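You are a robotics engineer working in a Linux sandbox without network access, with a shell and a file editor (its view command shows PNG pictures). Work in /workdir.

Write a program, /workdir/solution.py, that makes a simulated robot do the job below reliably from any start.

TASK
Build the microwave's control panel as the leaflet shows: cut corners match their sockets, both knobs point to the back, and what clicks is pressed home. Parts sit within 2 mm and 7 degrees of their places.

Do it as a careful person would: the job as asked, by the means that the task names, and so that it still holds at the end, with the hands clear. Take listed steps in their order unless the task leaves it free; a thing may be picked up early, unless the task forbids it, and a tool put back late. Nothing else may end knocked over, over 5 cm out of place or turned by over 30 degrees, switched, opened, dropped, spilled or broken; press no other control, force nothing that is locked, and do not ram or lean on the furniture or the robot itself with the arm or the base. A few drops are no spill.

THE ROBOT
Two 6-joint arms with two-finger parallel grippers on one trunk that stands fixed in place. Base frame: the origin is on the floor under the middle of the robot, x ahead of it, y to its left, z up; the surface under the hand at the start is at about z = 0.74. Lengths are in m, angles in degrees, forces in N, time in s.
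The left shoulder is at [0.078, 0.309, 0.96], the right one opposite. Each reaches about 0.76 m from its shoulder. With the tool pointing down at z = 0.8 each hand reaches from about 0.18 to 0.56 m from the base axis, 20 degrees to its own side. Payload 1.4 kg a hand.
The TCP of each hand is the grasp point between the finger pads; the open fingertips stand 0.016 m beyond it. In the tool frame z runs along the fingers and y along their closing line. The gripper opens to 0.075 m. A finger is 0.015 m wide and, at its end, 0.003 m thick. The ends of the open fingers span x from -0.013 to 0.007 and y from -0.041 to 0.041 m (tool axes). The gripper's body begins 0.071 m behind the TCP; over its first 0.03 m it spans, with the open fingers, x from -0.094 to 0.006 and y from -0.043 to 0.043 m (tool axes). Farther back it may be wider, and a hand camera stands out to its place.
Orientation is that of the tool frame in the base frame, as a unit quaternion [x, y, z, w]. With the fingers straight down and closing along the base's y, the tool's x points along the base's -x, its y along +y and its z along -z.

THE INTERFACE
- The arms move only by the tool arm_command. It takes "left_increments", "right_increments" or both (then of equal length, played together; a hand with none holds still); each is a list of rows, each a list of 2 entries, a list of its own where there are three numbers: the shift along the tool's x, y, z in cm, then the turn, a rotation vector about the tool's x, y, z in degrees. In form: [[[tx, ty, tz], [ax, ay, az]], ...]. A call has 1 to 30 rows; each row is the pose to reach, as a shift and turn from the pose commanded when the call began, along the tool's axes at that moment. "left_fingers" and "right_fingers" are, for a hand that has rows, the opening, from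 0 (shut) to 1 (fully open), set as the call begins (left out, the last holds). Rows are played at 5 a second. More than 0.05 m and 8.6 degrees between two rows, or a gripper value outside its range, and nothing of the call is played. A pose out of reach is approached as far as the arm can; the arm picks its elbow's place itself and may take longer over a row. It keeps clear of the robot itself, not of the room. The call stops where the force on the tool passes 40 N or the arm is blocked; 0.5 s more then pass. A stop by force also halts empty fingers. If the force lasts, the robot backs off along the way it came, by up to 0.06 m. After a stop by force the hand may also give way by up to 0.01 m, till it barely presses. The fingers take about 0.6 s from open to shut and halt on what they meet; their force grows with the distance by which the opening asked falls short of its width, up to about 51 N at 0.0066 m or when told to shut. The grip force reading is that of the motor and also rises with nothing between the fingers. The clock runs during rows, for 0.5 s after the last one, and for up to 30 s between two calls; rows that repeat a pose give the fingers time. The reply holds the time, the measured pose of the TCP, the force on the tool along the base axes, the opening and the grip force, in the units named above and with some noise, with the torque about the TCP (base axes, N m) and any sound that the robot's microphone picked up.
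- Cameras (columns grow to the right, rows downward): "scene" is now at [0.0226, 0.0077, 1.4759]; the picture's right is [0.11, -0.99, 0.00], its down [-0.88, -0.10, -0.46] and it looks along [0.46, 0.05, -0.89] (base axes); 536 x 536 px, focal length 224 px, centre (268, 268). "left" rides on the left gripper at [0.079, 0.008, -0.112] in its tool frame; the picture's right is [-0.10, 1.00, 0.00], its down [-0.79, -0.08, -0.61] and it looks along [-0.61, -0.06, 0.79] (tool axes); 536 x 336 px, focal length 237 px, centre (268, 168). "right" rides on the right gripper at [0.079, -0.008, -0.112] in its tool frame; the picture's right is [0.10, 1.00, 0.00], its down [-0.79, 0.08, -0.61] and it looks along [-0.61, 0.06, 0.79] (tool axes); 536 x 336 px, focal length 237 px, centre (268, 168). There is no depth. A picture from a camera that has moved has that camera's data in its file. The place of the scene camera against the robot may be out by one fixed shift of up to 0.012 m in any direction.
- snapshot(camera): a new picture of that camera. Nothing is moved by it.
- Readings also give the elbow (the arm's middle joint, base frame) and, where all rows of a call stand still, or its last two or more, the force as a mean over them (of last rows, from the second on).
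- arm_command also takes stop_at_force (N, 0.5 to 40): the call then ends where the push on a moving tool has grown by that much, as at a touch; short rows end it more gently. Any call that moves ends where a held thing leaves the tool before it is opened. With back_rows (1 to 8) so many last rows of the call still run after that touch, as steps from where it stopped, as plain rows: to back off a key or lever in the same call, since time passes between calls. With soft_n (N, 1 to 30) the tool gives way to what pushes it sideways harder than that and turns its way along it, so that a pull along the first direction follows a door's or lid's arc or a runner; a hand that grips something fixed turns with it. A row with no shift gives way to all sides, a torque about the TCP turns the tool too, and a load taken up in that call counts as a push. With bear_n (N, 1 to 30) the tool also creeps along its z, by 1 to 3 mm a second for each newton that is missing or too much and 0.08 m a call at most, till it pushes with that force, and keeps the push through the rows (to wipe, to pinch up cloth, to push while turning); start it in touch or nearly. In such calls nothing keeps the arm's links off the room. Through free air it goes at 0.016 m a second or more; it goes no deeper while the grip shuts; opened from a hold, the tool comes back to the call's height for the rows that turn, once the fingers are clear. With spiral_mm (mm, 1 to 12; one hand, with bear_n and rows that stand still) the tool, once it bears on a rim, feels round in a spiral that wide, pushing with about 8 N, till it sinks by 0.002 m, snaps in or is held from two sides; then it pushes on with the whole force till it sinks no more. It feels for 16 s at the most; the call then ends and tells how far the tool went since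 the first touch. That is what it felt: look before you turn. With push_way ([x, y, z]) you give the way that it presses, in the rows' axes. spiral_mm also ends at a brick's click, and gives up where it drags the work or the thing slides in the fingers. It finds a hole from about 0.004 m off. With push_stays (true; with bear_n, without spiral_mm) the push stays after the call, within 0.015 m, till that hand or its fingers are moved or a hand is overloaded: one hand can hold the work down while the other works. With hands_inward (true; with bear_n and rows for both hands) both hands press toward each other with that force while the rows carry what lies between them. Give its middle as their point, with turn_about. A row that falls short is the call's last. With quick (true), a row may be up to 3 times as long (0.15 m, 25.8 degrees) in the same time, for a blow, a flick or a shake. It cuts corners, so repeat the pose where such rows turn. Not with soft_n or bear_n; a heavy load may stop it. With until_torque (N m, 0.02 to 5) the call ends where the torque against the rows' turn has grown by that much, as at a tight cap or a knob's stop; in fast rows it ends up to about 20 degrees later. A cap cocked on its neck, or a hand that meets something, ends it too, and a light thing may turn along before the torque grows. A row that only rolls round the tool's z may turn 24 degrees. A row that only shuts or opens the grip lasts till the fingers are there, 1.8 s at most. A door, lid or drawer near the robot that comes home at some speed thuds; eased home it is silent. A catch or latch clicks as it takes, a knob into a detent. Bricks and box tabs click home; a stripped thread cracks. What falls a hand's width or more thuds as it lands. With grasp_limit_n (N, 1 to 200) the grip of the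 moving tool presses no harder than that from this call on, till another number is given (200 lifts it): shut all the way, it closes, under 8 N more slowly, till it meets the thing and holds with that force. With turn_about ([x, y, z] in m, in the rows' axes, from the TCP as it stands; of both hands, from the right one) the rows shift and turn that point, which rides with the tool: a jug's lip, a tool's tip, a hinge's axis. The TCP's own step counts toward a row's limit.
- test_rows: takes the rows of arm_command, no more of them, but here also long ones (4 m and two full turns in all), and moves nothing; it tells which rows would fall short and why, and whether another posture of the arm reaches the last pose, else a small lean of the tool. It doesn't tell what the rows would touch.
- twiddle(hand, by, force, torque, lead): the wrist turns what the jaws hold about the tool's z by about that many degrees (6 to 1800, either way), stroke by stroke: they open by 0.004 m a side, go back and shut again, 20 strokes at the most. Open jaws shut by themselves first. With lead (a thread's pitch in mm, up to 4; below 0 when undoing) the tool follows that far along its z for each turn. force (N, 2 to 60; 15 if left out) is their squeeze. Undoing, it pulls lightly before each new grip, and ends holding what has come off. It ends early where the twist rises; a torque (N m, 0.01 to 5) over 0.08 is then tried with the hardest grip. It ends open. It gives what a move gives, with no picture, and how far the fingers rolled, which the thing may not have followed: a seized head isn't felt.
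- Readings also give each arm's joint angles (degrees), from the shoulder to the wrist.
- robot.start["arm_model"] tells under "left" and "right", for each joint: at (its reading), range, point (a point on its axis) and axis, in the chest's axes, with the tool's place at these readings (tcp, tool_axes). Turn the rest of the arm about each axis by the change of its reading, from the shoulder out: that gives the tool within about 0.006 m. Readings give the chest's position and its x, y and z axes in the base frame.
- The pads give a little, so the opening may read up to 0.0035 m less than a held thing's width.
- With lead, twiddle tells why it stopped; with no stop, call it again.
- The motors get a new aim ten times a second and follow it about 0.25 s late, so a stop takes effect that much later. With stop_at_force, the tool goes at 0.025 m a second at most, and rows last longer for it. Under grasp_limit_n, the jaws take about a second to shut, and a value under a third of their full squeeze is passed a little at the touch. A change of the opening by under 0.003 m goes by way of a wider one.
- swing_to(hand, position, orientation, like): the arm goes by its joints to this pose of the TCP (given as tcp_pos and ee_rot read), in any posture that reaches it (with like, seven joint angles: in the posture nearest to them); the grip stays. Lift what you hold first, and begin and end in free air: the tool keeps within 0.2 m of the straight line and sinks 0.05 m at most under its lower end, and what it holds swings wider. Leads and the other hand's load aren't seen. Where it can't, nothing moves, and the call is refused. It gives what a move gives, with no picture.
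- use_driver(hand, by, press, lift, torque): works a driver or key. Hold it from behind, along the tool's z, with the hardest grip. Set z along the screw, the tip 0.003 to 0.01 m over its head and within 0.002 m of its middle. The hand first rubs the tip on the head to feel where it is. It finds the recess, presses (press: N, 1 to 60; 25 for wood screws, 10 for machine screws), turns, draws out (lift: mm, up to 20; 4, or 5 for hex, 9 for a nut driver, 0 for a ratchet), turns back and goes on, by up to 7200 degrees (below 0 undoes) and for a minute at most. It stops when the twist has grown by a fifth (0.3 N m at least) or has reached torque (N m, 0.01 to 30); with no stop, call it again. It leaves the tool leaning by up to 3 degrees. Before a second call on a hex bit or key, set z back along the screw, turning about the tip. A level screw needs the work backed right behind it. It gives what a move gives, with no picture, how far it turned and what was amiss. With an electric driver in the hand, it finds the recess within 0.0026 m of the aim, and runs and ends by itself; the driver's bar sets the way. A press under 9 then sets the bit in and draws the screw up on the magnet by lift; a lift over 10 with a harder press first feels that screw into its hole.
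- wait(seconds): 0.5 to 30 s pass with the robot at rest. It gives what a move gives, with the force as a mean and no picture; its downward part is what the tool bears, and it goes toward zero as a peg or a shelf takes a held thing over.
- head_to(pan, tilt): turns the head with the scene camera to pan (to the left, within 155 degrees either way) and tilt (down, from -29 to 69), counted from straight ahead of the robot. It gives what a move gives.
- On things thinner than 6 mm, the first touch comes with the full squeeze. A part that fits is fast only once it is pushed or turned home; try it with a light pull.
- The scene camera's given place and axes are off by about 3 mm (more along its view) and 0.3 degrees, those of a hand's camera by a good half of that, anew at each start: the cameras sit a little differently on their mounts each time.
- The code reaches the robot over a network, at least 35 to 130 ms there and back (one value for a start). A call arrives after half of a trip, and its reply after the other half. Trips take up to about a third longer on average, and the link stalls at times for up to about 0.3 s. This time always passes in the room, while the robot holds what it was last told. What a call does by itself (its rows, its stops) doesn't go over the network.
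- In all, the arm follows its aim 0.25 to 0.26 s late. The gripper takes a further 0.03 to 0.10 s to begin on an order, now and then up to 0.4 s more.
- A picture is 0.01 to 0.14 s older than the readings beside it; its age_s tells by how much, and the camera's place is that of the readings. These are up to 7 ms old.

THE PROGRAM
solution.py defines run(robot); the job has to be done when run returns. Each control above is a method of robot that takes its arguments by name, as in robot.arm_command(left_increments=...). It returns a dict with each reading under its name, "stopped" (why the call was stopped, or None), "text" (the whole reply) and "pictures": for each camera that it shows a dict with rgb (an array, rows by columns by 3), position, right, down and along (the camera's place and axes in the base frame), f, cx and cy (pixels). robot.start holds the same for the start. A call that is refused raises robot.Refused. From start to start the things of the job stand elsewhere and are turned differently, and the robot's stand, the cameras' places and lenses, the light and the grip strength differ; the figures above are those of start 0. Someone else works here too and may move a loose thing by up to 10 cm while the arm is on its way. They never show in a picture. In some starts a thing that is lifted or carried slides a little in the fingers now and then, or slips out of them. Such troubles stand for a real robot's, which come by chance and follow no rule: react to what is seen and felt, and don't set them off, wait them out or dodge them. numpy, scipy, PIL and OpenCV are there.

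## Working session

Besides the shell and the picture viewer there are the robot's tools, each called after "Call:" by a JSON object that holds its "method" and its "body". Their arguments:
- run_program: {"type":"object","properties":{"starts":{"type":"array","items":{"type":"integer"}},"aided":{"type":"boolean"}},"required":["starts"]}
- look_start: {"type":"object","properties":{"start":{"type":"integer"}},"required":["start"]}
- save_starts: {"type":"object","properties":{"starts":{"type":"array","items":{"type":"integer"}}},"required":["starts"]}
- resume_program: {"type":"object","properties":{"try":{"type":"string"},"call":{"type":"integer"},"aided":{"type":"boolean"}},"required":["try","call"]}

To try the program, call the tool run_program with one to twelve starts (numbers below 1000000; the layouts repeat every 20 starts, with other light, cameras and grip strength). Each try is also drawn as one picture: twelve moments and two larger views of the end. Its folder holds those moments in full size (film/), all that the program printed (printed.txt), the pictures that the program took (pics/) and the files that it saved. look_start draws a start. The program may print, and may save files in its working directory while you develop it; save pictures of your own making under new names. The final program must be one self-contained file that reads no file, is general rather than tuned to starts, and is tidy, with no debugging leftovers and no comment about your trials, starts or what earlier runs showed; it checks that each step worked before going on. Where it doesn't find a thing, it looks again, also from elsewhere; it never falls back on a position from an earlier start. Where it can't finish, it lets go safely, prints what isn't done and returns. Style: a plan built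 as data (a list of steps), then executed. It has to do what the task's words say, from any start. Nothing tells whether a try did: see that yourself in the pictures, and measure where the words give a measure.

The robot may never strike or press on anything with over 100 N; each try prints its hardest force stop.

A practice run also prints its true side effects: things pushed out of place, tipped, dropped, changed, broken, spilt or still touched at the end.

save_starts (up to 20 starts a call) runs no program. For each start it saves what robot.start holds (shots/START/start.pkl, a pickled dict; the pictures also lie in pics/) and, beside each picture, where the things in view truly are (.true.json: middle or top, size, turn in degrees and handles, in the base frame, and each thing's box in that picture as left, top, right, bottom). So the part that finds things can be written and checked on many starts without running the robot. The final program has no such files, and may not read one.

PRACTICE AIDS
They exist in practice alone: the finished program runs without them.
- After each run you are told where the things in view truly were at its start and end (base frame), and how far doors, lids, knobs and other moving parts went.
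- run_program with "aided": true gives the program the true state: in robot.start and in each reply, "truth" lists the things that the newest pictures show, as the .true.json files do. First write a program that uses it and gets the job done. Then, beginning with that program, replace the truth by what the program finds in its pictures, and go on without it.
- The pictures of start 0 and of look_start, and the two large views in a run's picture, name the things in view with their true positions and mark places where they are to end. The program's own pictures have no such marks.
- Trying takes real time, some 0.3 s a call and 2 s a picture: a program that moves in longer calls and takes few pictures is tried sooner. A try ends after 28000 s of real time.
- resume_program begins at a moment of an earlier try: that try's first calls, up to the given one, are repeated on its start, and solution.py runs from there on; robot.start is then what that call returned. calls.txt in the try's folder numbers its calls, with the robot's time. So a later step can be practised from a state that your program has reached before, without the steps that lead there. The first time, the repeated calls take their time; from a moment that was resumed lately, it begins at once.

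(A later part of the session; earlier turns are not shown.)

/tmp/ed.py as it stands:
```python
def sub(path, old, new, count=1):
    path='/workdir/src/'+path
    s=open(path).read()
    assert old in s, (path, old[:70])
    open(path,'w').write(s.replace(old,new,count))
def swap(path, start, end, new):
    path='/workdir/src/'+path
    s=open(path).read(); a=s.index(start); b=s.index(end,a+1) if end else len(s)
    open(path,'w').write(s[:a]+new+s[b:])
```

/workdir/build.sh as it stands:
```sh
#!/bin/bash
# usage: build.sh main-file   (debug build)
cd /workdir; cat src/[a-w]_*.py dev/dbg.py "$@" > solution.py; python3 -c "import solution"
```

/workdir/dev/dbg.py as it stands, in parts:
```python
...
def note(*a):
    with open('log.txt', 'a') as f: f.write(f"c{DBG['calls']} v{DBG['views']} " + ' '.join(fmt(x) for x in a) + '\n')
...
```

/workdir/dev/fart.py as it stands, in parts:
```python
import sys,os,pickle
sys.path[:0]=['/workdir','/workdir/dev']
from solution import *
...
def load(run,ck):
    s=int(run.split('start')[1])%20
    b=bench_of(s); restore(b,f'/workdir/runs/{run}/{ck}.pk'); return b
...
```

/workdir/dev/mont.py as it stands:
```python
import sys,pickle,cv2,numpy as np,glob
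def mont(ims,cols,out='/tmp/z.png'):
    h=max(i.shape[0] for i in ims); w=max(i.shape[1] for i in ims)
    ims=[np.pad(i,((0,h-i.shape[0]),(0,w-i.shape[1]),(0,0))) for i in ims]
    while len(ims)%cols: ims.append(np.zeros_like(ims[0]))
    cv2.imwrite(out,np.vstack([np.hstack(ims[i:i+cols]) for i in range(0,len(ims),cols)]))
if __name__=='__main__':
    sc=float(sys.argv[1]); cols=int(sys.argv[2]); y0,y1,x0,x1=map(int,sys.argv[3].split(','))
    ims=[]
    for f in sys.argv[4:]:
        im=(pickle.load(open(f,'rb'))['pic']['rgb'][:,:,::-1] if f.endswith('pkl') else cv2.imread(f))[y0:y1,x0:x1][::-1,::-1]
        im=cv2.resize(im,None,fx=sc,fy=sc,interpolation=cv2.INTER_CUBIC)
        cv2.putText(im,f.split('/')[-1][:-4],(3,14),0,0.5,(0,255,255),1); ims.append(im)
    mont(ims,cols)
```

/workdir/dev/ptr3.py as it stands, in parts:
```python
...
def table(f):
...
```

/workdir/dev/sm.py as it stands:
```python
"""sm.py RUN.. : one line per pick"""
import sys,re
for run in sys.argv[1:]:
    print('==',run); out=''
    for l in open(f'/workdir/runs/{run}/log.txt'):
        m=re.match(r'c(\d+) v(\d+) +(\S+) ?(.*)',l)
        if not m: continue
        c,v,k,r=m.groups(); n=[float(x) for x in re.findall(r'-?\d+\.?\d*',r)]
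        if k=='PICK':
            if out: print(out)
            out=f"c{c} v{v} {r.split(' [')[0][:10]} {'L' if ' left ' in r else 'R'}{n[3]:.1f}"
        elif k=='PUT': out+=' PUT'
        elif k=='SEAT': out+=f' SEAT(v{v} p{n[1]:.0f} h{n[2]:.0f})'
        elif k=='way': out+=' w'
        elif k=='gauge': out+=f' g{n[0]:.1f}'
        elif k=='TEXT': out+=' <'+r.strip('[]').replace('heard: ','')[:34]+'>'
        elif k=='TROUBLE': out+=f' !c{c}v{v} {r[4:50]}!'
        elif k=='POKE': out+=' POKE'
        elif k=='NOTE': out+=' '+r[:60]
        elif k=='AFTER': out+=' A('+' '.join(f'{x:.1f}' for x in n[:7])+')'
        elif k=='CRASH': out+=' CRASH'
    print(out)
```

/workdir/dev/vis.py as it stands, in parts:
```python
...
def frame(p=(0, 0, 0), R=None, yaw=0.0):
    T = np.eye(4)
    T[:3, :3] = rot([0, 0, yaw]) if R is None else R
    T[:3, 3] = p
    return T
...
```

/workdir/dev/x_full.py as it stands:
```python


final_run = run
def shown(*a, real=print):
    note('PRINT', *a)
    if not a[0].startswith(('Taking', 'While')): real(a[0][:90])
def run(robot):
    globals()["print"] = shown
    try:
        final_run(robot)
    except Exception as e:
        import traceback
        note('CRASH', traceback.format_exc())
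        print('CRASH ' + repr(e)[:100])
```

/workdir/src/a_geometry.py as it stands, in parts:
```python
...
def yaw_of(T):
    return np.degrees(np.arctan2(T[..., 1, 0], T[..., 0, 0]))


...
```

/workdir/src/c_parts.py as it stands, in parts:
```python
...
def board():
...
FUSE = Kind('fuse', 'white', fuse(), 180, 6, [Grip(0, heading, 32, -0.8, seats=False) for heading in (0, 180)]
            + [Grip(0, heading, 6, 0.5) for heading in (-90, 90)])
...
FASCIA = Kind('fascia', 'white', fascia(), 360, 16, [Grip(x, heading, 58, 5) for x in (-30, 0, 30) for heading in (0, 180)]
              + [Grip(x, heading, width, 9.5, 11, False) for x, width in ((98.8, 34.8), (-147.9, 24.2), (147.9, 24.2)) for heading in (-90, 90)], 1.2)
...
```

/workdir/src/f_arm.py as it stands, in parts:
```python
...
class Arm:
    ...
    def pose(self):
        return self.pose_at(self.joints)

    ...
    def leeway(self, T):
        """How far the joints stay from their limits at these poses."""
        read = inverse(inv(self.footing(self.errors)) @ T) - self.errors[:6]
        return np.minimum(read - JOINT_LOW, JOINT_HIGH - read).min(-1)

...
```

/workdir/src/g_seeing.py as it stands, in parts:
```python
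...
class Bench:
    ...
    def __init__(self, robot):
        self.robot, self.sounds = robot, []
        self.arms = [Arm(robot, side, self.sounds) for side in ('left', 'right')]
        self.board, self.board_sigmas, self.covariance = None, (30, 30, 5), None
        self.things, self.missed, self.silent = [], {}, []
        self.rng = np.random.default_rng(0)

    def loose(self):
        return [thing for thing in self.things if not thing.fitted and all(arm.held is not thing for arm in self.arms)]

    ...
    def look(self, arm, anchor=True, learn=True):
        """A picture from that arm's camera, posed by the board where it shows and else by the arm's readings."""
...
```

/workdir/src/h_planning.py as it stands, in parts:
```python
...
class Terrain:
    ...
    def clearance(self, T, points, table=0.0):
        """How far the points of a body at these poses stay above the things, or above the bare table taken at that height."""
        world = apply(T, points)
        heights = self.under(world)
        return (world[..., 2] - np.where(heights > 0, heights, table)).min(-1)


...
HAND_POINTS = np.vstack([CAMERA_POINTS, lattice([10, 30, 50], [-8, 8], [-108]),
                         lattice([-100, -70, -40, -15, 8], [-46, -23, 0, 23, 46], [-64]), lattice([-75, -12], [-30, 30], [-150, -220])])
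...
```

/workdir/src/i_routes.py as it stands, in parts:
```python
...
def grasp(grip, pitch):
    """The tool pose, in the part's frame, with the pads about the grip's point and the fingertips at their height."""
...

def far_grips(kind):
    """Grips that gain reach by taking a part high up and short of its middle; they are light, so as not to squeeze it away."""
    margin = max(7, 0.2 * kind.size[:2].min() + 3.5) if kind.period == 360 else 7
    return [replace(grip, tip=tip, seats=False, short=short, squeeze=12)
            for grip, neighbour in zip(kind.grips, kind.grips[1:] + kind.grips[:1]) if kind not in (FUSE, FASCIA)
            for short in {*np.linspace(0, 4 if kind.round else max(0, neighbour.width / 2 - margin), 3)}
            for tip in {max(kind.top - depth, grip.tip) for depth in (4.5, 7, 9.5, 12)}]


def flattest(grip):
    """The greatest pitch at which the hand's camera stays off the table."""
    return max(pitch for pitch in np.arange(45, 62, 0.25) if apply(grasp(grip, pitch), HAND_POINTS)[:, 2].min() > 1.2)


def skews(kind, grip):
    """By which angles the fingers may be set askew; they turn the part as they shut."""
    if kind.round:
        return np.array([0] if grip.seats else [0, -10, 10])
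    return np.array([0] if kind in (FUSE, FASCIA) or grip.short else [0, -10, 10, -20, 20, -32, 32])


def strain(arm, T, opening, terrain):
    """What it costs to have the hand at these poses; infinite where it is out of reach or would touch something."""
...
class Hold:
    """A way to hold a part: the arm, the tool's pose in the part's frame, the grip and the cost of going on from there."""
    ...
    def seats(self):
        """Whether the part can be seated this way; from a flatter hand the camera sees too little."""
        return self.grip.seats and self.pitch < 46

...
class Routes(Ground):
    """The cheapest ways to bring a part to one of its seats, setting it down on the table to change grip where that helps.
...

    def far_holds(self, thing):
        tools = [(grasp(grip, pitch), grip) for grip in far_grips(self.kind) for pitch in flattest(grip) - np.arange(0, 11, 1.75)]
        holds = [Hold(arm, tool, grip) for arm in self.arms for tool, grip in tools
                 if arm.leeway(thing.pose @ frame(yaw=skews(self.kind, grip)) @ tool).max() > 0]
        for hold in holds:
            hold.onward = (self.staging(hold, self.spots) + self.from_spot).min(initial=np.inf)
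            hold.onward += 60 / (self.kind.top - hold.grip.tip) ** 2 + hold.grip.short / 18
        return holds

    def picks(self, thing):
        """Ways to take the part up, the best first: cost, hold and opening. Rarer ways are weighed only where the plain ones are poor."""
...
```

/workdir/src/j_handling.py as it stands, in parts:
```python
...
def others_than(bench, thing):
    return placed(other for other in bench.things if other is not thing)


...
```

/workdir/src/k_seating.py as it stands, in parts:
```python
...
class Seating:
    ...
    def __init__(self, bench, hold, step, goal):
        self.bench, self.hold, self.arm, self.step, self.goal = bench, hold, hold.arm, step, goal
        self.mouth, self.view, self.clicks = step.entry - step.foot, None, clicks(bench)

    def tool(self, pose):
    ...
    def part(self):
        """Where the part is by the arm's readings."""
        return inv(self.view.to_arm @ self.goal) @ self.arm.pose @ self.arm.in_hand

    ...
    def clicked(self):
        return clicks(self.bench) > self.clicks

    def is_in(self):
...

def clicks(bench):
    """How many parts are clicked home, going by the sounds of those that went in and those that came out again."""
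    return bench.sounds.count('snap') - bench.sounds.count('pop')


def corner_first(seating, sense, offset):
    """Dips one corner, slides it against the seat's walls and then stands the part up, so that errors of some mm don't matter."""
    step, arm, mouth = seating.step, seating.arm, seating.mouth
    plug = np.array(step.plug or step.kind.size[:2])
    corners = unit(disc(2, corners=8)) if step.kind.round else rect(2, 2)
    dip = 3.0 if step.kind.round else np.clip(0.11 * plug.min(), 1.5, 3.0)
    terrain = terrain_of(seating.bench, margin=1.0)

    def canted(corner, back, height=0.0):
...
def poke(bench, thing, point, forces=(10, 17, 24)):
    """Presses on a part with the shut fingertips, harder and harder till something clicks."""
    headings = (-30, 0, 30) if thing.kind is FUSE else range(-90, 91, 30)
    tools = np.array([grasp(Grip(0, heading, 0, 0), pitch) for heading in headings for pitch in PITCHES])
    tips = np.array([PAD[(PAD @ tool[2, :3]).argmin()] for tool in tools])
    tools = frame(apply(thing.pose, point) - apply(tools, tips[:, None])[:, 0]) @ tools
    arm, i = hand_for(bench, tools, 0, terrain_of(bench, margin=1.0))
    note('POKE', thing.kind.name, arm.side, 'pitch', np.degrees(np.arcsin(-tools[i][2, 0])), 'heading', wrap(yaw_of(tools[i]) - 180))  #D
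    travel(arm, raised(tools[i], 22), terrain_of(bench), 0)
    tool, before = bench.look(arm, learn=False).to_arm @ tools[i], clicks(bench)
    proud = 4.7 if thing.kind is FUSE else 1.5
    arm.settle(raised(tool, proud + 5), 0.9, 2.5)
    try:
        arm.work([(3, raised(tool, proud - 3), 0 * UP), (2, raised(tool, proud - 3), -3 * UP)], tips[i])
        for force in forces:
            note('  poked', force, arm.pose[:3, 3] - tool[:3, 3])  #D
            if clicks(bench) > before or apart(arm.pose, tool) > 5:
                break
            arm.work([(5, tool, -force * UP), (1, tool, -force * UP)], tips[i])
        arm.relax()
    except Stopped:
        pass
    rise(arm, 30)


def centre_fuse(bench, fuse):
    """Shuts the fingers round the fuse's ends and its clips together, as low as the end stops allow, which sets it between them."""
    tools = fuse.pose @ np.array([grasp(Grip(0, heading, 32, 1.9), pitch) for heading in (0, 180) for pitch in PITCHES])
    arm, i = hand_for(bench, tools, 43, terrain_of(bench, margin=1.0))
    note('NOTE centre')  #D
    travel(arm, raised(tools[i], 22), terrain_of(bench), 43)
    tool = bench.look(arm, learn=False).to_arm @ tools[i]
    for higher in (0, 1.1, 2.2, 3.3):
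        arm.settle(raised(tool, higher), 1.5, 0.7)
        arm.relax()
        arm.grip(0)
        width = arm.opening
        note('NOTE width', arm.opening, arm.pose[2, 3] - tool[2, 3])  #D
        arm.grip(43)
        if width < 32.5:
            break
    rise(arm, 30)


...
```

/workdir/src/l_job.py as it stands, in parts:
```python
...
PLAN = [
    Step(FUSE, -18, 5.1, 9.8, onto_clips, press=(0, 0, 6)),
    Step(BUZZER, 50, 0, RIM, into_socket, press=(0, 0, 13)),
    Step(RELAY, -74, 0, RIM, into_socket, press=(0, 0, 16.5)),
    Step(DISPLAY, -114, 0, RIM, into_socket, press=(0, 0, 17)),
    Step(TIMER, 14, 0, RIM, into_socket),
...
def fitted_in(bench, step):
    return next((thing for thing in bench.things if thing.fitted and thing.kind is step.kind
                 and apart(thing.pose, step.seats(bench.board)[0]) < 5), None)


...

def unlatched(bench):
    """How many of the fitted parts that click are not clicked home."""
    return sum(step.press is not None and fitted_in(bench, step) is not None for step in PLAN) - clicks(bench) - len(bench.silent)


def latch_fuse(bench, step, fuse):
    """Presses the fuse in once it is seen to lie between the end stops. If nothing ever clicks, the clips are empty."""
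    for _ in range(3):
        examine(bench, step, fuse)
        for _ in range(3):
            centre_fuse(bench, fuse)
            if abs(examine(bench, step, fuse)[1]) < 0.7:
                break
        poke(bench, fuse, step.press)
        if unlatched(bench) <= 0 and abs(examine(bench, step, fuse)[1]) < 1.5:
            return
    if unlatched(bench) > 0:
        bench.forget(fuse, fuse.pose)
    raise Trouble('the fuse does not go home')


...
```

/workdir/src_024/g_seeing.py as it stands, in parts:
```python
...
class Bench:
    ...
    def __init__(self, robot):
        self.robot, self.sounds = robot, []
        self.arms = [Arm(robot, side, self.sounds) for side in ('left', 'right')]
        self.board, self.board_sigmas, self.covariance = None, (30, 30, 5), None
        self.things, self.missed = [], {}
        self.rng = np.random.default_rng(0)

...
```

```bash
cd /workdir && cp -r src src_048 && python3 dev/sm.py 048_start155 | cut -c1-420; python3 dev/sm.py 048_start167 | head -5 | cut -c1-600; for s in 156 157 158 199 160 161 163 165 169 173; do python3 dev/sm.py 048_start$s | grep -E '==|!|pop|slid' | cut -c1-260; done
```

```text
== 048_start155
c142 v40 fuse L1.2 PUT
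c164 v46 fuse R0.2 table 1.02 SEAT(v51 p29 h1) lay 0.19 0.10 -0.99 A(1.0 0.1 0.9 4.7 0.9 -0.0 -0.1) centre <stopped in row 4 (right hand): the> !c207v57 right arm was stopped: stopped in row 4 (right! realigned [-0.05 0.05 -0.23 0.03 0.05 -0.00] A(1.0 0.1 -0.2 5.2 -1.0 0.0 0.0) centre width 35.70 -2.35 width 35.90 -0.90 <stopped in row 1 (right hand): the> !c233v59 right arm was stopped: stopped in row 1 (right! real
c270 v64 buzzer R0.0 PUT
c290 v70 buzzer R0.0 SEAT(v75 p25 h-30) w <snap>
c318 v77 relay L1.2 PUT
c350 v84 relay L0.2 SEAT(v89 p31 h1) w <snap>
c380 v92 display mo L0.5 SEAT(v97 p37 h-88) w <snap>
c423 v103 timer L1.5 PUT
c445 v109 timer R0.5 PUT
c466 v115 timer R1.3 SEAT(v120 p29 h91) w A(1.0 -0.1 0.6 0.3 0.6 0.3 0.0)
c507 v124 selector L3.5 PUT
c530 v130 selector L1.5 SEAT(v135 p42 h-89) w A(1.0 0.2 0.3 1.2 -0.6 0.1 -2.4)
c566 v139 microswitc R0.0 SEAT(v144 p18 h1) w <snap>
c593 v146 microswitc R5.3 PUT
c615 v152 microswitc R0.0 SEAT(v157 p18 h1) w <snap>
c642 v159 door plung R0.0 SEAT(v164 p24 h91) w A(1.0 0.1 -0.1 0.2 0.0 -0.8 0.5)
c675 v169 start keyc R0.2 SEAT(v174 p31 h91) w g-3.8 w A(1.0 -0.1 -0.3 1.0 0.1 2.3 -0.0)
c722 v180 stop keyca R0.3 SEAT(v185 p30 h91) w A(1.0 0.1 -0.1 0.7 -0.1 -2.6 -0.7) A(2.0 -0.5 0.4 0.4 0.6 1.3 0.1) A(2.0 0.1 0.2 0.8 0.6 0.2 0.1) A(2.0 0.9 -0.2 1.0 -0.7 -1.4 0.7) A(1.0 -0.5 -0.1 1.8 1.1 2.9 -0.2) A(1.0 0.1 -0.4 1.6 -0.7 -3.0 0.5) !c784v197 and can take the fascia! A(2.0 -0.3 0.1 1.4 0.2 0.6 0.2) A(2.0 -0.3 -0.3 1.2 -0.5 0.5 -0.5) A(2.0 0.8 0.2 1.4 -0.3 -1.4 0.5) A(1.0 -0.4 0.2 2.0 1.9 3.0 -0.2) A(1.0
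c958 v240 fascia R2.6 PUT
c995 v247 fascia R0.5 SEAT(v252 p37 h91) w <snap>
c1026 v255 bezel L0.1 SEAT(v261 p22 h1) w <snap>
c1068 v264 small knob R0.2 SEAT(v269 p33 h1) w <snap> A(1.0 0.1 0.1 0.6 -1.0 0.6 -0.2)
c1095 v272 large knob R0.0 SEAT(v277 p26 h2) w <snap> A(1.0 0.5 0.1 0.4 -1.7 -0.4 -0.1) A(2.0 0.5 -0.3 0.8 -1.1 -0.7 -0.7) A(1.0 0.0 -0.0 -0.1 0.3 -1.1 -0.2)
== 048_start167
c140 v40 fuse L1.0 PUT
c166 v46 fuse L0.2 table 0.55 SEAT(v51 p30 h-2) lay -0.04 -1.20 -0.75 A(1.0 0.1 -0.7 4.7 -0.8 0.0 -0.1) centre width 30.90 -0.32 A(1.0 0.0 -0.1 4.5 -1.3 0.0 -0.2) POKE <snap> A(1.0 -0.1 -0.7 0.1 0.5 -0.0 -0.3)
c227 v60 buzzer L0.4 SEAT(v66 p31 h-33) w <pop> A(1.0 0.4 -0.1 1.9 1.2 2.9 -0.0) POKE <snap> A(2.0 0.1 -0.6 0.2 -0.9 0.0 -0.1) POKE UNLATCHED
c315 v75 relay L0.3 SEAT(v80 p31 h-2) w <snap>
== 048_start156
c282 v74 display mo L1.0 SEAT(v79 p15 h0) w <snap> <pop> A(1.0 0.2 -0.1 -0.2 1.0 0.1 0.6) POKE A(1.0 0.2 0.3 1.4 0.6 0.0 0.2) POKE <snap>
c618 v156 stop keyca R1.1 slid [2 0 0 0 0 0] 0.86 SEAT(v162 p9 h90) w A(1.0 0.3 0.2 0.9 -0.4 -0.5 -0.7) A(2.0 -0.2 0.4 0.2 1.4 0.7 -0.6) A(2.0 0.2 0.5 0.8 1.2 -0.4 -0.2) A(2.0 -0.2 0.4 0.4 0.3 0.4 0.3) A(1.0 0.2 0.1 0.6 0.1 -1.1 -0.1) A(1.0 0.1 0.0 0.2 0.4 -1.
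== 048_start157
c456 v116 microswitc R7.7 slid [2 -1 0 -1 0 0] 0.75 PUT
c669 v172 fascia R0.0 SEAT(v177 p16 h90) w slid [0 0 -2 0 -2 0] 0.81 <snap>
c736 v188 small knob R0.0 !c739v189 small knob is not where it was!
== 048_start158
c138 v40 fuse L1.0 !c149v45 hand can take its part nowhere! set down 0.03 0.76 PUT
c391 v104 microswitc R4.7 !c395v105 right arm does not reach there!
c422 v111 microswitc R8.6 !c453v116 fingers do not get down beside the microswitch!
c485 v122 microswitc R0.4 !c488v123 microswitch is not where it was! search microswitch [578.41 -81.26 8.53] 3 [578.70 -81.01 7.9
c802 v204 small knob R0.9 !c805v205 small knob is not where it was!
== 048_start199
== 048_start160
== 048_start161
c308 v83 timer L1.2 SEAT(v88 p8 h89) <stopped in row 9 (left hand): the > !c323v88 left arm was stopped: stopped in row 9 (left h! realigned [-0.04 -0.14 0.02 -0.20 -0.00 -0.02] search timer [424.90 293.30 9.57] 3 [425.46 293.79 7.74] 1.2
c514 v134 door plung R0.0 SEAT(v139 p15 h90) w w !c556v144 right arm does not reach there! set down 0.30 0.04 PUT
== 048_start163
== 048_start165
c247 v66 relay L1.1 <left hand out of reach, approached> !c253v68 left arm fell short! realigned [0.02 0.02 -0.05 0.04 -0.01 -0.01]
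== 048_start169
c214 v60 buzzer L0.2 slid [0 0 4 0 1 -1] 0.82 SEAT(v67 p31 h-60) w <snap>
c660 v170 bezel L0.0 slid [0 -2 1 0 0 0] 0.77 SEAT(v177 p16 h-0) w <snap>
c754 v189 large knob R5.5 !c761v191 right arm does not reach there!
== 048_start173
c811 v212 large knob L0.0 slid [0 2 2 2 0 0] 0.74 SEAT(v217 p22 h-2) w <snap> A(1.0 0.1 0.0 0.1 -0.1 0.2 0.8) A(2.0 -0.4 0.1 -0.6 -0.6 0.2 2.1) A(2.0 -0.6 -0.3 0.3 0.2 1.2 0.8)
```

```bash
cd /workdir && seg(){ awk -v a=$2 -v b=$3 '{c=substr($1,2)+0; if (c>=a && c<=b) print}' runs/$1/log.txt; }; seg 048_start155 195 268 | grep -v anchor | cut -c1-260; echo; seg 048_start155 780 960 | grep -E "PICK|PUT|TROUBLE|test" | cut -c1-230 | awk '!/test/ || n++<4'
```

```text
c196 v55   in hand [-0.00 0.18 0.11 0.39 -0.01 -0.01] 0.76 opening 4.70
c196 v55   MISS True [0.19 0.10 3.71 0.30 -0.02 0.12] []
c196 v55 NOTE lay 0.19 0.10 -0.99
c199 v56   AFTER fuse 1 [0.09 0.87 4.67 0.93 -0.00 -0.15] 0.78 0.56 []
c200 v56 NOTE centre
c204 v57   settle [-0.82 -0.06 21.20]
c205 v57   settle [0.05 0.07 -0.39]
c207 v57 TEXT [stopped in row 4 (right hand): the force on the tool passed its limit at 40 N (the readings are from after the stop); the commanded pose is now the measured one]
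c207 v57 PRINT Taking up the fuse again: the right arm was stopped: stopped in row 4 (right hand): the force on the tool passed its limit at 40 N (the readings are from after the stop); the commanded pose is now the measured one.
c207 v57 TROUBLE the right arm was stopped: stopped in row 4 (right hand): the force on the tool passed its limit at 40 N (the readings are from after the stop); the commanded pose is now the measured one
c210 v57 NOTE realigned [-0.05 0.05 -0.23 0.03 0.05 -0.00]
c212 v58   AFTER fuse 1 [0.10 -0.18 5.23 -0.96 0.00 0.02] 0.80 0.69 []
c213 v58 NOTE centre
c217 v59   settle [1.12 -0.80 26.42]
c218 v59   settle [-0.02 -0.10 0.35]
c220 v59 NOTE width 35.70 -2.35
c221 v59   settle [-0.44 -0.57 -3.40]
c222 v59   settle [-0.61 -0.36 -3.24]
c223 v59   settle [1.87 0.61 2.73]
c224 v59   settle [0.99 0.31 -0.11]
c226 v59 NOTE width 35.90 -0.90
c227 v59   settle [0.31 -0.07 -3.50]
c228 v59   settle [2.27 -0.46 1.90]
c229 v59   settle [-0.72 -0.01 -1.42]
c230 v59   settle [-1.15 -0.06 -1.58]
c231 v59   settle [-0.33 0.06 -0.52]
c233 v59 TEXT [stopped in row 1 (right hand): the force on the tool passed its limit at 40 N (the readings are from after the stop); the commanded pose is now the measured one]
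c233 v59 PRINT Taking up the fuse again: the right arm was stopped: stopped in row 1 (right hand): the force on the tool passed its limit at 40 N (the readings are from after the stop); the commanded pose is now the measured one.
c233 v59 TROUBLE the right arm was stopped: stopped in row 1 (right hand): the force on the tool passed its limit at 40 N (the readings are from after the stop); the commanded pose is now the measured one
c236 v59 NOTE realigned [-0.10 0.07 -0.22 0.23 -0.02 -0.12]
c238 v60   AFTER fuse 1 [-0.07 0.02 -0.35 -0.66 -0.00 0.05] 0.84 0.84 []
c239 v60 NOTE centre
c243 v61   settle [0.50 -1.37 20.95]
c244 v61   settle [-1.03 0.16 -1.21]
c245 v61   settle [-1.02 -0.62 -1.54]
c246 v61   settle [-0.82 -0.52 -1.55]
c247 v61   settle [1.19 0.05 0.23]
c249 v61 NOTE width 30.80 1.17
c253 v62   AFTER fuse 1 [-0.08 0.27 -0.38 -0.10 -0.00 0.02] 0.85 0.85 []
c254 v62 POKE fuse right pitch 23.00 heading 30.00
c258 v63   settle [-0.34 -1.48 11.63]
c259 v63   settle [0.78 1.40 2.38]
c260 v63   settle [-0.88 -0.47 -2.47]
c261 v63   settle [-1.53 -0.52 -1.87]
c262 v63   settle [-0.90 -0.89 -1.68]
c264 v63   poked 10 [1.29 -0.39 2.75]
c265 v63 TEXT [heard: snap]
c265 v63   poked 17 [0.19 -1.07 -2.17]

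c784 v197 TROUBLE no hand can take the fascia
c840 v211 TROUBLE no hand can take the fascia
c896 v225 TROUBLE no hand can take the fascia
c958 v240 PICK fascia [710.65 -37.20] -102.26 right cost 2.58 width 24.20 opening 35.20 short 0.00 tip 9.50 pitch 37.00 heading -12.32
```

```bash
cd /workdir && seg(){ awk -v a=$2 -v b=$3 '{c=substr($1,2)+0; if (c>=a && c<=b) print}' runs/$1/log.txt; }; seg 048_start167 245 315 | grep -vE "anchor|settle" | cut -c1-200; grep -n -i "snap\|pop" runs/048_start167/calls.txt | grep -v snapshot | head -8 | cut -c1-250
```

```text
c245 v64   track [0.52 -1.23 0.17 0.00 -0.03 0.02] 0.81 z 0.98 tool [0.45 0.86 1.08 0.22 -0.50 -0.01]
c246 v64   gripped 14.30 58.70
c248 v65   in hand [-0.10 -0.35 0.11 -0.04 0.01 0.15] 0.74 opening 14.30
c251 v66   in hand [-0.04 -0.05 0.05 -0.01 0.03 0.45] 0.74 opening 14.30
c252 v66 SEAT -32.35 pitch 30.54 heading -33.15 leeway 18.47 tip 5.18
c256 v67   in hand [-0.05 -0.07 0.13 0.01 -0.04 -0.34] 0.76 opening 14.30
c256 v67   MISS True [-4.75 -0.65 19.08 0.36 0.47 -0.70] []
c256 v67  way [-0.00 -1.00]
c262 v68   in hand [-0.02 -0.03 0.03 -0.06 0.10 0.96] 0.69 opening 14.30
c262 v68   MISS True [-0.75 3.86 9.32 10.72 0.24 1.01] []
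c265 v69   in hand [-0.13 -0.05 0.03 -0.04 0.19 -0.04] 0.70 opening 14.30
c265 v69   MISS True [-0.37 3.26 9.61 10.76 0.33 0.40] []
c266 v69    felt [0.00 0.00 -2.20] [1.59 0.91 1.64 10.55 -0.72 -0.23]
c267 v69    felt [-0.00 -1.00 -2.20] [1.55 -0.45 1.48 10.51 -0.55 0.14]
c268 v69    felt [-0.00 -1.80 -2.20] [1.64 -1.40 1.12 10.69 -0.23 0.36]
c269 v69    felt [-0.00 -2.60 -2.20] [1.51 -1.60 1.44 10.55 -0.19 -0.03]
c270 v69    felt [0.00 0.00 -2.00] [2.67 0.15 -0.61 -0.12 -0.37 0.28]
c272 v70   in hand [-0.01 0.02 0.42 -0.01 0.28 -0.19] 0.79 opening 14.30
c272 v70   MISS True [1.80 -0.59 0.66 -0.40 -0.00 -0.01] []
c273 v70 TEXT [heard: pop]
c273 v70    felt [0.00 0.00 -2.00] [1.66 -0.61 1.39 0.23 -0.28 0.27]
c274 v70    felt [0.00 0.00 -2.00] [1.17 -0.06 0.98 -0.20 -0.50 0.24]
c279 v71   AFTER buzzer 1 [0.39 -0.15 1.92 1.19 2.88 -0.03] 0.78 0.78 []
c280 v71 POKE buzzer left pitch 37.00 heading -30.00
c289 v72 TEXT [heard: snap]
c289 v72   poked 10 [1.13 -0.41 0.18]
c301 v74   AFTER fuse 2 [0.11 -0.57 0.21 -0.92 0.00 -0.05] 0.85 0.85 []
c302 v74 POKE fuse left pitch 30.00 heading 0.00
c309 v75   poked 10 [0.35 0.82 0.38]
c310 v75   poked 17 [-1.06 0.74 -0.31]
c311 v75   poked 24 [-2.12 2.35 -1.74]
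c314 v75 NOTE UNLATCHED
c314 v75 CHECKPOINT
c315 v75 PICK relay [654.11 351.72] -110.17 left cost 0.28 width 16 opening 36.00 short 0.00 tip 7.50 pitch 30.00 heading -20.22
```

```bash
cd /workdir && seg(){ awk -v a=$2 -v b=$3 '{c=substr($1,2)+0; if (c>=a && c<=b) print}' runs/$1/log.txt; }; grep -E "saw fascia|search fascia|gone fascia" runs/048_start155/log.txt | cut -c1-200; echo; seg 048_start158 391 490 | grep -vE "anchor" | cut -c1-190 | head -70
```

```text
c77 v20   saw fascia [714.96 -36.98] -101.12 394.79 [0.76]
c806 v203   saw fascia [717.82 -34.35] -100.60 404.25 [0.68]
c862 v217   saw fascia [713.75 -34.13] -100.84 383.50 [0.77]
c905 v227 NOTE search fascia [711.06 -56.41 13.00] 1 [708.95 -59.29 15.30] 0.38 77.47 0.56 []
c923 v232   saw fascia [710.65 -37.20] -102.26 399.16 [0.71]

c391 v104 PICK microswitch [671.80 8.54] 9.00 right cost 4.71 width 20 opening 43.00 short 0.00 tip 6.50 pitch 48.00 heading 18.99
c395 v105   inspect [689.34 16.57 -1.12] 15.96 0.70 []
c395 v105   settle [-19.66 -10.21 15.21]
c395 v105 PRINT Taking up the microswitch again: the right arm does not reach there.
c395 v105 TROUBLE the right arm does not reach there
c398 v105 PICK fascia [612.95 52.73] -89.98 left cost 1.02 width 24.20 opening 35.20 short 0.00 tip 9.50 pitch 23.00 heading 0.10
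c402 v106   recognise fascia [-0.23 1.38 0.39 0.21 0.17 -0.05] 0.81 [0.28 0.65 0.27]
c402 v106   inspect [614.33 52.96 0.03] -90.03 0.81 []
c402 v106   settle [-0.73 0.36 30.82]
c403 v106   settle [-1.69 -0.58 -1.84]
c404 v107   track [-0.00 -0.41 0.67 0.05 -0.05 -0.01] 0.81 z 0.69 tool [-3.86 -0.62 -11.11 0.21 0.96 0.27]
c404 v107   settle [-1.29 -0.58 11.49]
c405 v107   settle [-1.60 0.52 -0.94]
c406 v108   track [-0.27 0.05 -0.07 0.02 0.01 -0.01] 0.80 z 0.62 tool [1.46 0.23 0.06 -0.15 1.06 0.35]
c407 v108   gripped 22.60 60.20
c408 v109   in hand [0.41 0.76 0.86 0.08 -0.30 0.18] 0.79 opening 22.60
c411 v110   in hand [0.04 -0.02 -0.10 0.02 0.00 0.02] 0.85 opening 22.60
c412 v110 PUT [410.00 160.00] -90.00
c415 v111   in hand [0.02 -0.10 0.04 -0.02 -0.01 -0.02] 0.85 opening 22.60
c416 v111   down [0.82 0.75 -0.67 0.24 -0.05 -0.06]
c422 v111 PICK microswitch [689.34 16.57] 15.96 right cost 8.62 width 20 opening 46.00 short 0.00 tip 6.50 pitch 54.50 heading 35.77
c426 v112   inspect [676.18 11.05 2.23] 9.26 0.85 []
c426 v112   settle [15.14 4.24 26.33]
c427 v112   settle [-2.95 -1.71 -6.42]
c428 v112   settle [-2.62 -1.45 -4.06]
c429 v112   settle [-2.43 -1.12 -3.49]
c430 v112   settle [2.24 0.83 5.09]
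c432 v113   track [0.92 0.92 -1.27 -0.04 0.24 0.93] 0.76 z 0.96 tool [-6.79 -0.50 -8.93 0.85 0.19 0.62]
c432 v113   settle [-2.50 -2.11 10.76]
c433 v113   settle [1.75 0.45 5.86]
c434 v113   settle [2.16 1.33 5.19]
c435 v113   settle [2.23 1.51 5.10]
c436 v113   settle [2.21 1.16 5.10]
c439 v114   track [-0.10 -0.06 -0.66 -0.06 0.21 -0.07] 0.76 z 0.31 tool [-6.13 0.03 -1.51 0.06 -1.08 -0.11]
c439 v114   settle [2.20 1.24 5.92]
c440 v114   settle [1.96 1.00 6.15]
c441 v114   settle [2.06 0.93 5.88]
c442 v114   settle [1.64 1.06 5.67]
c443 v114   settle [1.58 1.36 5.86]
c446 v115   track [-0.87 0.27 -0.07 -0.02 0.12 0.04] 0.75 z 0.25 tool [-6.04 0.06 -1.29 0.13 -0.98 -0.08]
c446 v115   settle [2.34 1.34 5.72]
c447 v115   settle [2.98 1.28 6.60]
c448 v115   settle [2.95 1.47 6.65]
c449 v115   settle [2.33 1.50 6.34]
c450 v115   settle [2.42 1.33 6.17]
c453 v116   track [-0.53 -0.42 -0.09 -0.13 0.13 0.07] 0.77 z 0.16 tool [-6.69 -0.04 -1.12 0.10 -1.43 0.02]
c453 v116   saw microswitch [678.36 12.86] 9.82 149.13 [0.81 0.10]
c453 v116 PRINT Taking up the microswitch again: the fingers do not get down beside the microswitch.
c453 v116 TROUBLE the fingers do not get down beside the microswitch
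c458 v116 PICK microswitch [675.50 11.63] 9.26 left cost 8.58 width 12 opening 41.60 short 0.00 tip 6.50 pitch 53.00 heading -48.80
c462 v117   inspect [672.09 8.23 3.29] 9.88 0.84 []
c462 v117   settle [3.07 5.52 25.33]
c463 v117   settle [-0.11 0.16 -0.80]
c465 v118   track [-0.65 0.28 0.44 -0.21 -0.27 0.22] 0.81 z 3.73 tool [-10.50 0.58 -7.34 0.38 0.46 0.18]
c465 v118   settle [0.61 0.08 12.78]
c466 v118   settle [-0.32 0.22 -0.12]
c468 v119   track [-0.30 0.35 0.23 0.16 0.06 -0.09] 0.86 z 3.96 tool [0.06 0.03 0.16 0.04 -0.03 0.06]
c469 v119   gripped 11.00 60.50
c471 v120   in hand [0.10 -1.12 0.22 1.00 0.94 0.02] 0.63 opening 11.00
c474 v121   in hand [-0.15 -0.03 0.03 0.59 0.47 -0.01] 0.69 opening 11.00
c475 v121 PUT [570.00 -80.00] 30.00
c478 v122   in hand [-0.15 0.09 -0.38 0.61 0.54 0.02] 0.70 opening 11.00
c479 v122   down [0.44 -0.53 0.45 0.12 -0.33 -0.10]
c485 v122 PICK microswitch [570.65 -80.24] 29.90 right cost 0.42 width 20 opening 40.00 short 0.00 tip 6.50 pitch 23.00 heading 29.90
c488 v123   recognise microswitch [6.49 -4.65 0.18 -0.02 0.01 -8.10] 0.56 [0.44]
c488 v123   inspect [578.59 -81.04 0.18] 21.80 0.56 []
c488 v123   saw microswitch [579.34 -80.20] 76.61 192.64 [0.80]
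c488 v123 PRINT Taking up the microswitch again: the microswitch is not where it was.
c488 v123 TROUBLE the microswitch is not where it was
```

```bash
cd /workdir && python3 dev/show.py 048_start158 1.0 all 105 105r 112 114r 116r 117
```

```text
(no output)
```

View /tmp/z.png

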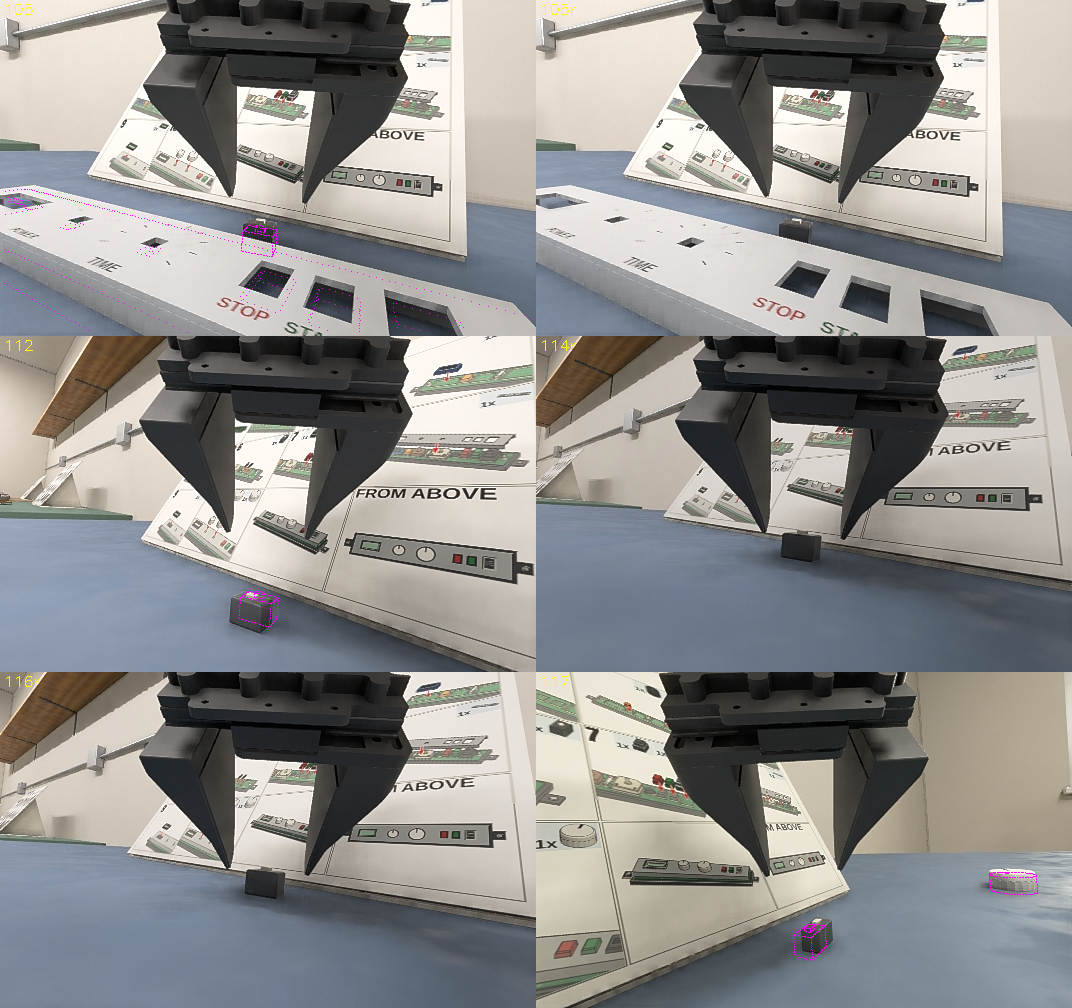

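```bash
cd /workdir && ls runs/048_start155/ck* | tail -6 | tr '\n' ' '; grep -H "PICK fascia" runs/0[34]*_start{15,35,55,115,135,155}/log.txt 2>/dev/null | cut -c1-170; cat > dev/g1.py <<'E'
from fart import *
run='048_start155'; ck=sorted(f for f in os.listdir(f'/workdir/runs/{run}') if f.startswith('ck'))[11][:-3]
b=load(run,ck); t=next(t for t in b.loose() if t.kind is FASCIA); step=PLAN[11]
print(b.board[:2,3],t.pose[:2,3],yaw_of(t.pose))
r=Routes(b,t.kind,others_than(b,t),step.seats(b.board))
for arm in b.arms:
  for g in FASCIA.grips:
    out=[]
    for p in range(28,60,2):
        T=t.pose@grasp(g,p); l=arm.leeway(T)
        if l>-6: out.append('p%d l%.0f b%.0f'%(p,l,r.table.clearance(T,HAND_POINTS,-2)))
    if out: print(arm.side,g.x,g.heading,' | '.join(out))
E
cd dev; python3 g1.py
```

```text
runs/048_start155/ck0721.pk runs/048_start155/ck0753.pk runs/048_start155/ck1023.pk runs/048_start155/ck1065.pk runs/048_start155/ck1094.pk runs/048_start155/ck1121.pk runs/034_start55/log.txt:c758 v197 PICK fascia [714.84 -37.81] -101.05 right cost 2.92 width 24.20 opening 35.20 pitch 37.00 heading -11.08
runs/034_start55/log.txt:c783 v203 PICK fascia [450.80 82.00] -119.77 right cost 0.23 width 58 opening 75.00 pitch 30.00 heading 60.23
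runs/048_start155/log.txt:c958 v240 PICK fascia [710.65 -37.20] -102.26 right cost 2.58 width 24.20 opening 35.20 short 0.00 tip 9.50 pitch 37.00 heading -12.32
runs/048_start155/log.txt:c995 v247 PICK fascia [450.60 81.83] -120.02 right cost 0.46 width 58 opening 75.00 short 0.00 tip 5 pitch 37.00 heading 59.98
[560.47 -62.55] [714.96 -36.98] -101.11582999942415
left -147.9 90 p54 l0 b12 | p56 l7 b6 | p58 l13 b1
right 98.8 90 p44 l4 b1 | p46 l11 b-4 | p48 l16 b-9 | p50 l20 b-13 | p52 l24 b-18 | p54 l28 b-23 | p56 l30 b-28 | p58 l33 b-34
right 147.9 90 p36 l-3 b9 | p38 l7 b4 | p40 l13 b-1 | p42 l19 b-6 | p44 l23 b-11 | p46 l27 b-16 | p48 l31 b-21 | p50 l34 b-26 | p52 l37 b-18 | p54 l40 b-36 | p56 l43 b-41 | p58 l45 b-46
```

```bash
cd /workdir && python3 - <<'E'
import sys; sys.path.insert(0,'/workdir/dev')
from ed import *
swap('i_routes.py','def far_grips(kind):','def flattest','''def far_grips(kind):
    """Grips that gain reach by taking a part high up and short of its middle; they are light, so as not to squeeze it away."""
    if kind in (FUSE, FASCIA):
        return [replace(grip, seats=False) for grip in kind.grips]
    margin = max(7, 0.2 * kind.size[:2].min() + 3.5) if kind.period == 360 else 7
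    return [replace(grip, tip=tip, seats=False, short=short, squeeze=12)
            for grip, neighbour in zip(kind.grips, kind.grips[1:] + kind.grips[:1])
            for short in {*np.linspace(0, 4 if kind.round else max(0, neighbour.width / 2 - margin), 3)}
            for tip in {max(kind.top - depth, grip.tip) for depth in (4.5, 7, 9.5, 12)}]


''')
swap('i_routes.py','    def far_holds(self, thing):','        for hold in holds:\n            hold.onward = (self.staging','''    def far_holds(self, thing):
        """The holds with far grips, at finely stepped pitches, that get at the part."""
        tools = [(grasp(grip, pitch), grip) for grip in far_grips(self.kind) for pitch in np.arange(flattest(grip), 32, -1.5)]
        holds = [Hold(arm, tool, grip) for arm in self.arms for tool, grip in tools
                 if strain(arm, thing.pose @ frame(yaw=skews(self.kind, grip)) @ tool, grip.width + 4, self.table).min() < np.inf]
''')
sub('k_seating.py',"""        self.mouth, self.view, self.clicks = step.entry - step.foot, None, clicks(bench)
""","""        self.mouth, self.view, self.heard = step.entry - step.foot, None, len(bench.sounds)
""")
sub('k_seating.py',"        return clicks(self.bench) > self.clicks\n","        return snapped(self.bench, self.heard)\n")
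swap('k_seating.py','def clicks(bench):','def corner_first','''def snapped(bench, heard):
    """Whether the last sound, after so many that were heard before, was that of a part going home."""
    return bench.sounds[heard:][-1:] == ['snap']


''')
sub('k_seating.py',"    tool, before = bench.look(arm, learn=False).to_arm @ tools[i], clicks(bench)\n","    tool, heard = bench.look(arm, learn=False).to_arm @ tools[i], len(bench.sounds)\n")
sub('k_seating.py',"            if clicks(bench) > before or apart","            if snapped(bench, heard) or apart")
sub('k_seating.py',"""        arm.grip(0)
        width = arm.opening
""","""        arm.grip(0, 15)
        width = arm.opening
""")
sub('k_seating.py',"        if width < 32.5:","        if width < 33.2:")
swap('l_job.py','def unlatched(bench):','def latch_fuse','''def unlatched(bench):
    """How many of the fitted parts that click are not home, going by the sounds of those that went in and those that came out again."""
    due = sum(step.press is not None and fitted_in(bench, step) is not None for step in PLAN)
    return due - bench.sounds.count('snap') + bench.sounds.count('pop') - bench.sounds.count('unheard')


''')
sub('l_job.py',"""    if unlatched(bench) > 0:
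        note('NOTE UNLATCHED')  #D
        bench.silent += [step.kind] * unlatched(bench)
""","""    if unlatched(bench) > 0: note('NOTE UNLATCHED')  #D
    if unlatched(bench) > 0 and not snapped(bench, bench.heard):
        bench.silent.append(step.kind)
    bench.sounds += ['unheard'] * unlatched(bench)
    bench.heard = len(bench.sounds)
""")
sub('g_seeing.py',"        self.robot, self.sounds = robot, []\n","        self.sounds, self.heard, self.silent = [], 0, []\n")
sub('g_seeing.py',"        self.things, self.missed, self.silent = [], {}, []\n","        self.things, self.missed = [], {}\n")
E
grep -n "bench.robot\|self.robot" src/g_*.py src/[h-m]_*.py; grep -n "clicks" src/*.py; grep -h "heard" runs/04[5678]*/log.txt | sed 's/.*TEXT//' | sort | uniq -c | sort -rn | cut -c1-200 | head; ./build.sh dev/x_full.py; cd dev; time python3 fart2.py | cut -c1-150; python3 - <<'E'
from fart import *
run='048_start155'; ck=sorted(f for f in os.listdir(f'/workdir/runs/{run}') if f.startswith('ck'))[11][:-3]
b=load(run,ck); t=next(t for t in b.loose() if t.kind is FASCIA); step=PLAN[11]
for dx in (-4,0,4,8):
  t2=replace(t,pose=frame([dx,0,0])@t.pose)
  print(dx,[(round(c,1),h.arm.side,h.grip.x,round(h.pitch)) for c,h,o in Routes(b,t.kind,others_than(b,t),step.seats(b.board)).picks(t2)[:3]])
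E
```

```text
src/k_seating.py:11:    way: how it is brought in; press: where it is pressed till it clicks, if it does; plug: the size of what has to mate.
src/k_seating.py:219:    """Presses on a part with the shut fingertips, harder and harder till something clicks."""
src/l_job.py:156:    """Presses the fuse in once it is seen to lie between the end stops. If nothing ever clicks, the clips are empty."""
src/l_job.py:172:    """Checks a part that has been let go and presses it till it clicks, and after it any neighbour that was heard to come out."""
    300  [heard: snap]
      6  [heard: pop]
045_start129 large knob 716 63 c5.8 d9.5 s4 k10 p56.5 l6 q12 | c5.8 d9.5 s2 k10 p56.5 l3 q12 4
045_start179 display module 710 33 c7.8 d7.0 s0 k10 p57.5 l5 q12 | c8.1 d7.0 s0 k10 p57.5 l5 q12 1
045_start179 door plunger 700 102 c6.7 d10.0 s0 k10 p56.8 l7 q12 | c6.9 d7.0 s0 k10 p56.2 l5 q12 1
045_start159 display module 712 21 c8.8 d9.5 s0 k20 p56.5 l4 q12 | c9.1 d9.5 s0 k20 p56.5 l4 q12 1
045_start159 door plunger 699 111 c6.8 d10.0 s0 k10 p56.8 l4 q12 | c6.8 d9.5 s0 k10 p57.0 l5 q12 1
039_start49 large knob 715 0  4
039_start59 display module 713 18 c9.4 d7.0 s0 k20 p57.5 l6 q12 | c9.6 d4.5 s0 k10 p58.2 l3 q12 1
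039_start59 door plunger 700 114 c6.5 d10.0 s0 k20 p53.0 l3 q200 | c6.8 d10.0 s0 k20 p53.0 l3 q200 1
039_start69 large knob 715 3 c8.4 d4.5 s4 k0 p58.2 l3 q12 | c8.7 d4.5 s4 k0 p58.2 l3 q12 4
039_start79 display module 713 21 c8.8 d9.5 s0 k20 p56.5 l4 q12 | c9.1 d9.5 s0 k20 p56.5 l4 q12 1
039_start79 door plunger 693 225 c5.6 d10.0 s0 k10 p53.8 l5 q12 | c5.7 d10.0 s10 k0 p55.3 l3 q12 1
040_start109 large knob 708 72 c5.0 d9.5 s4 k10 p53.5 l5 q12 | c5.1 d12.0 s4 k10 p54.3 l7 q12 4
040_start100 stop keycap 693 27 c6.0 d7.0 s0 k10 p51.3 l4 q12 | c6.3 d7.0 s0 k10 p51.3 l4 q12 1
040_start100 bezel 698 111 c4.9 d6.2 s0 k10 p53.0 l8 q200 | c5.2 d6.2 s0 k10 p53.0 l8 q200 1
-4 [(np.float64(3.1), 'right', 147.9, 37), (np.float64(3.4), 'right', 147.9, 37), (np.float64(3.7), 'right', 147.9, 43)]
0 [(np.float64(4.7), 'right', 147.9, 38), (np.float64(5.0), 'right', 147.9, 38), (np.float64(5.5), 'right', 147.9, 38)]
4 []
8 []
real	0m28.587s
user	0m28.691s
sys	0m0.092s
```

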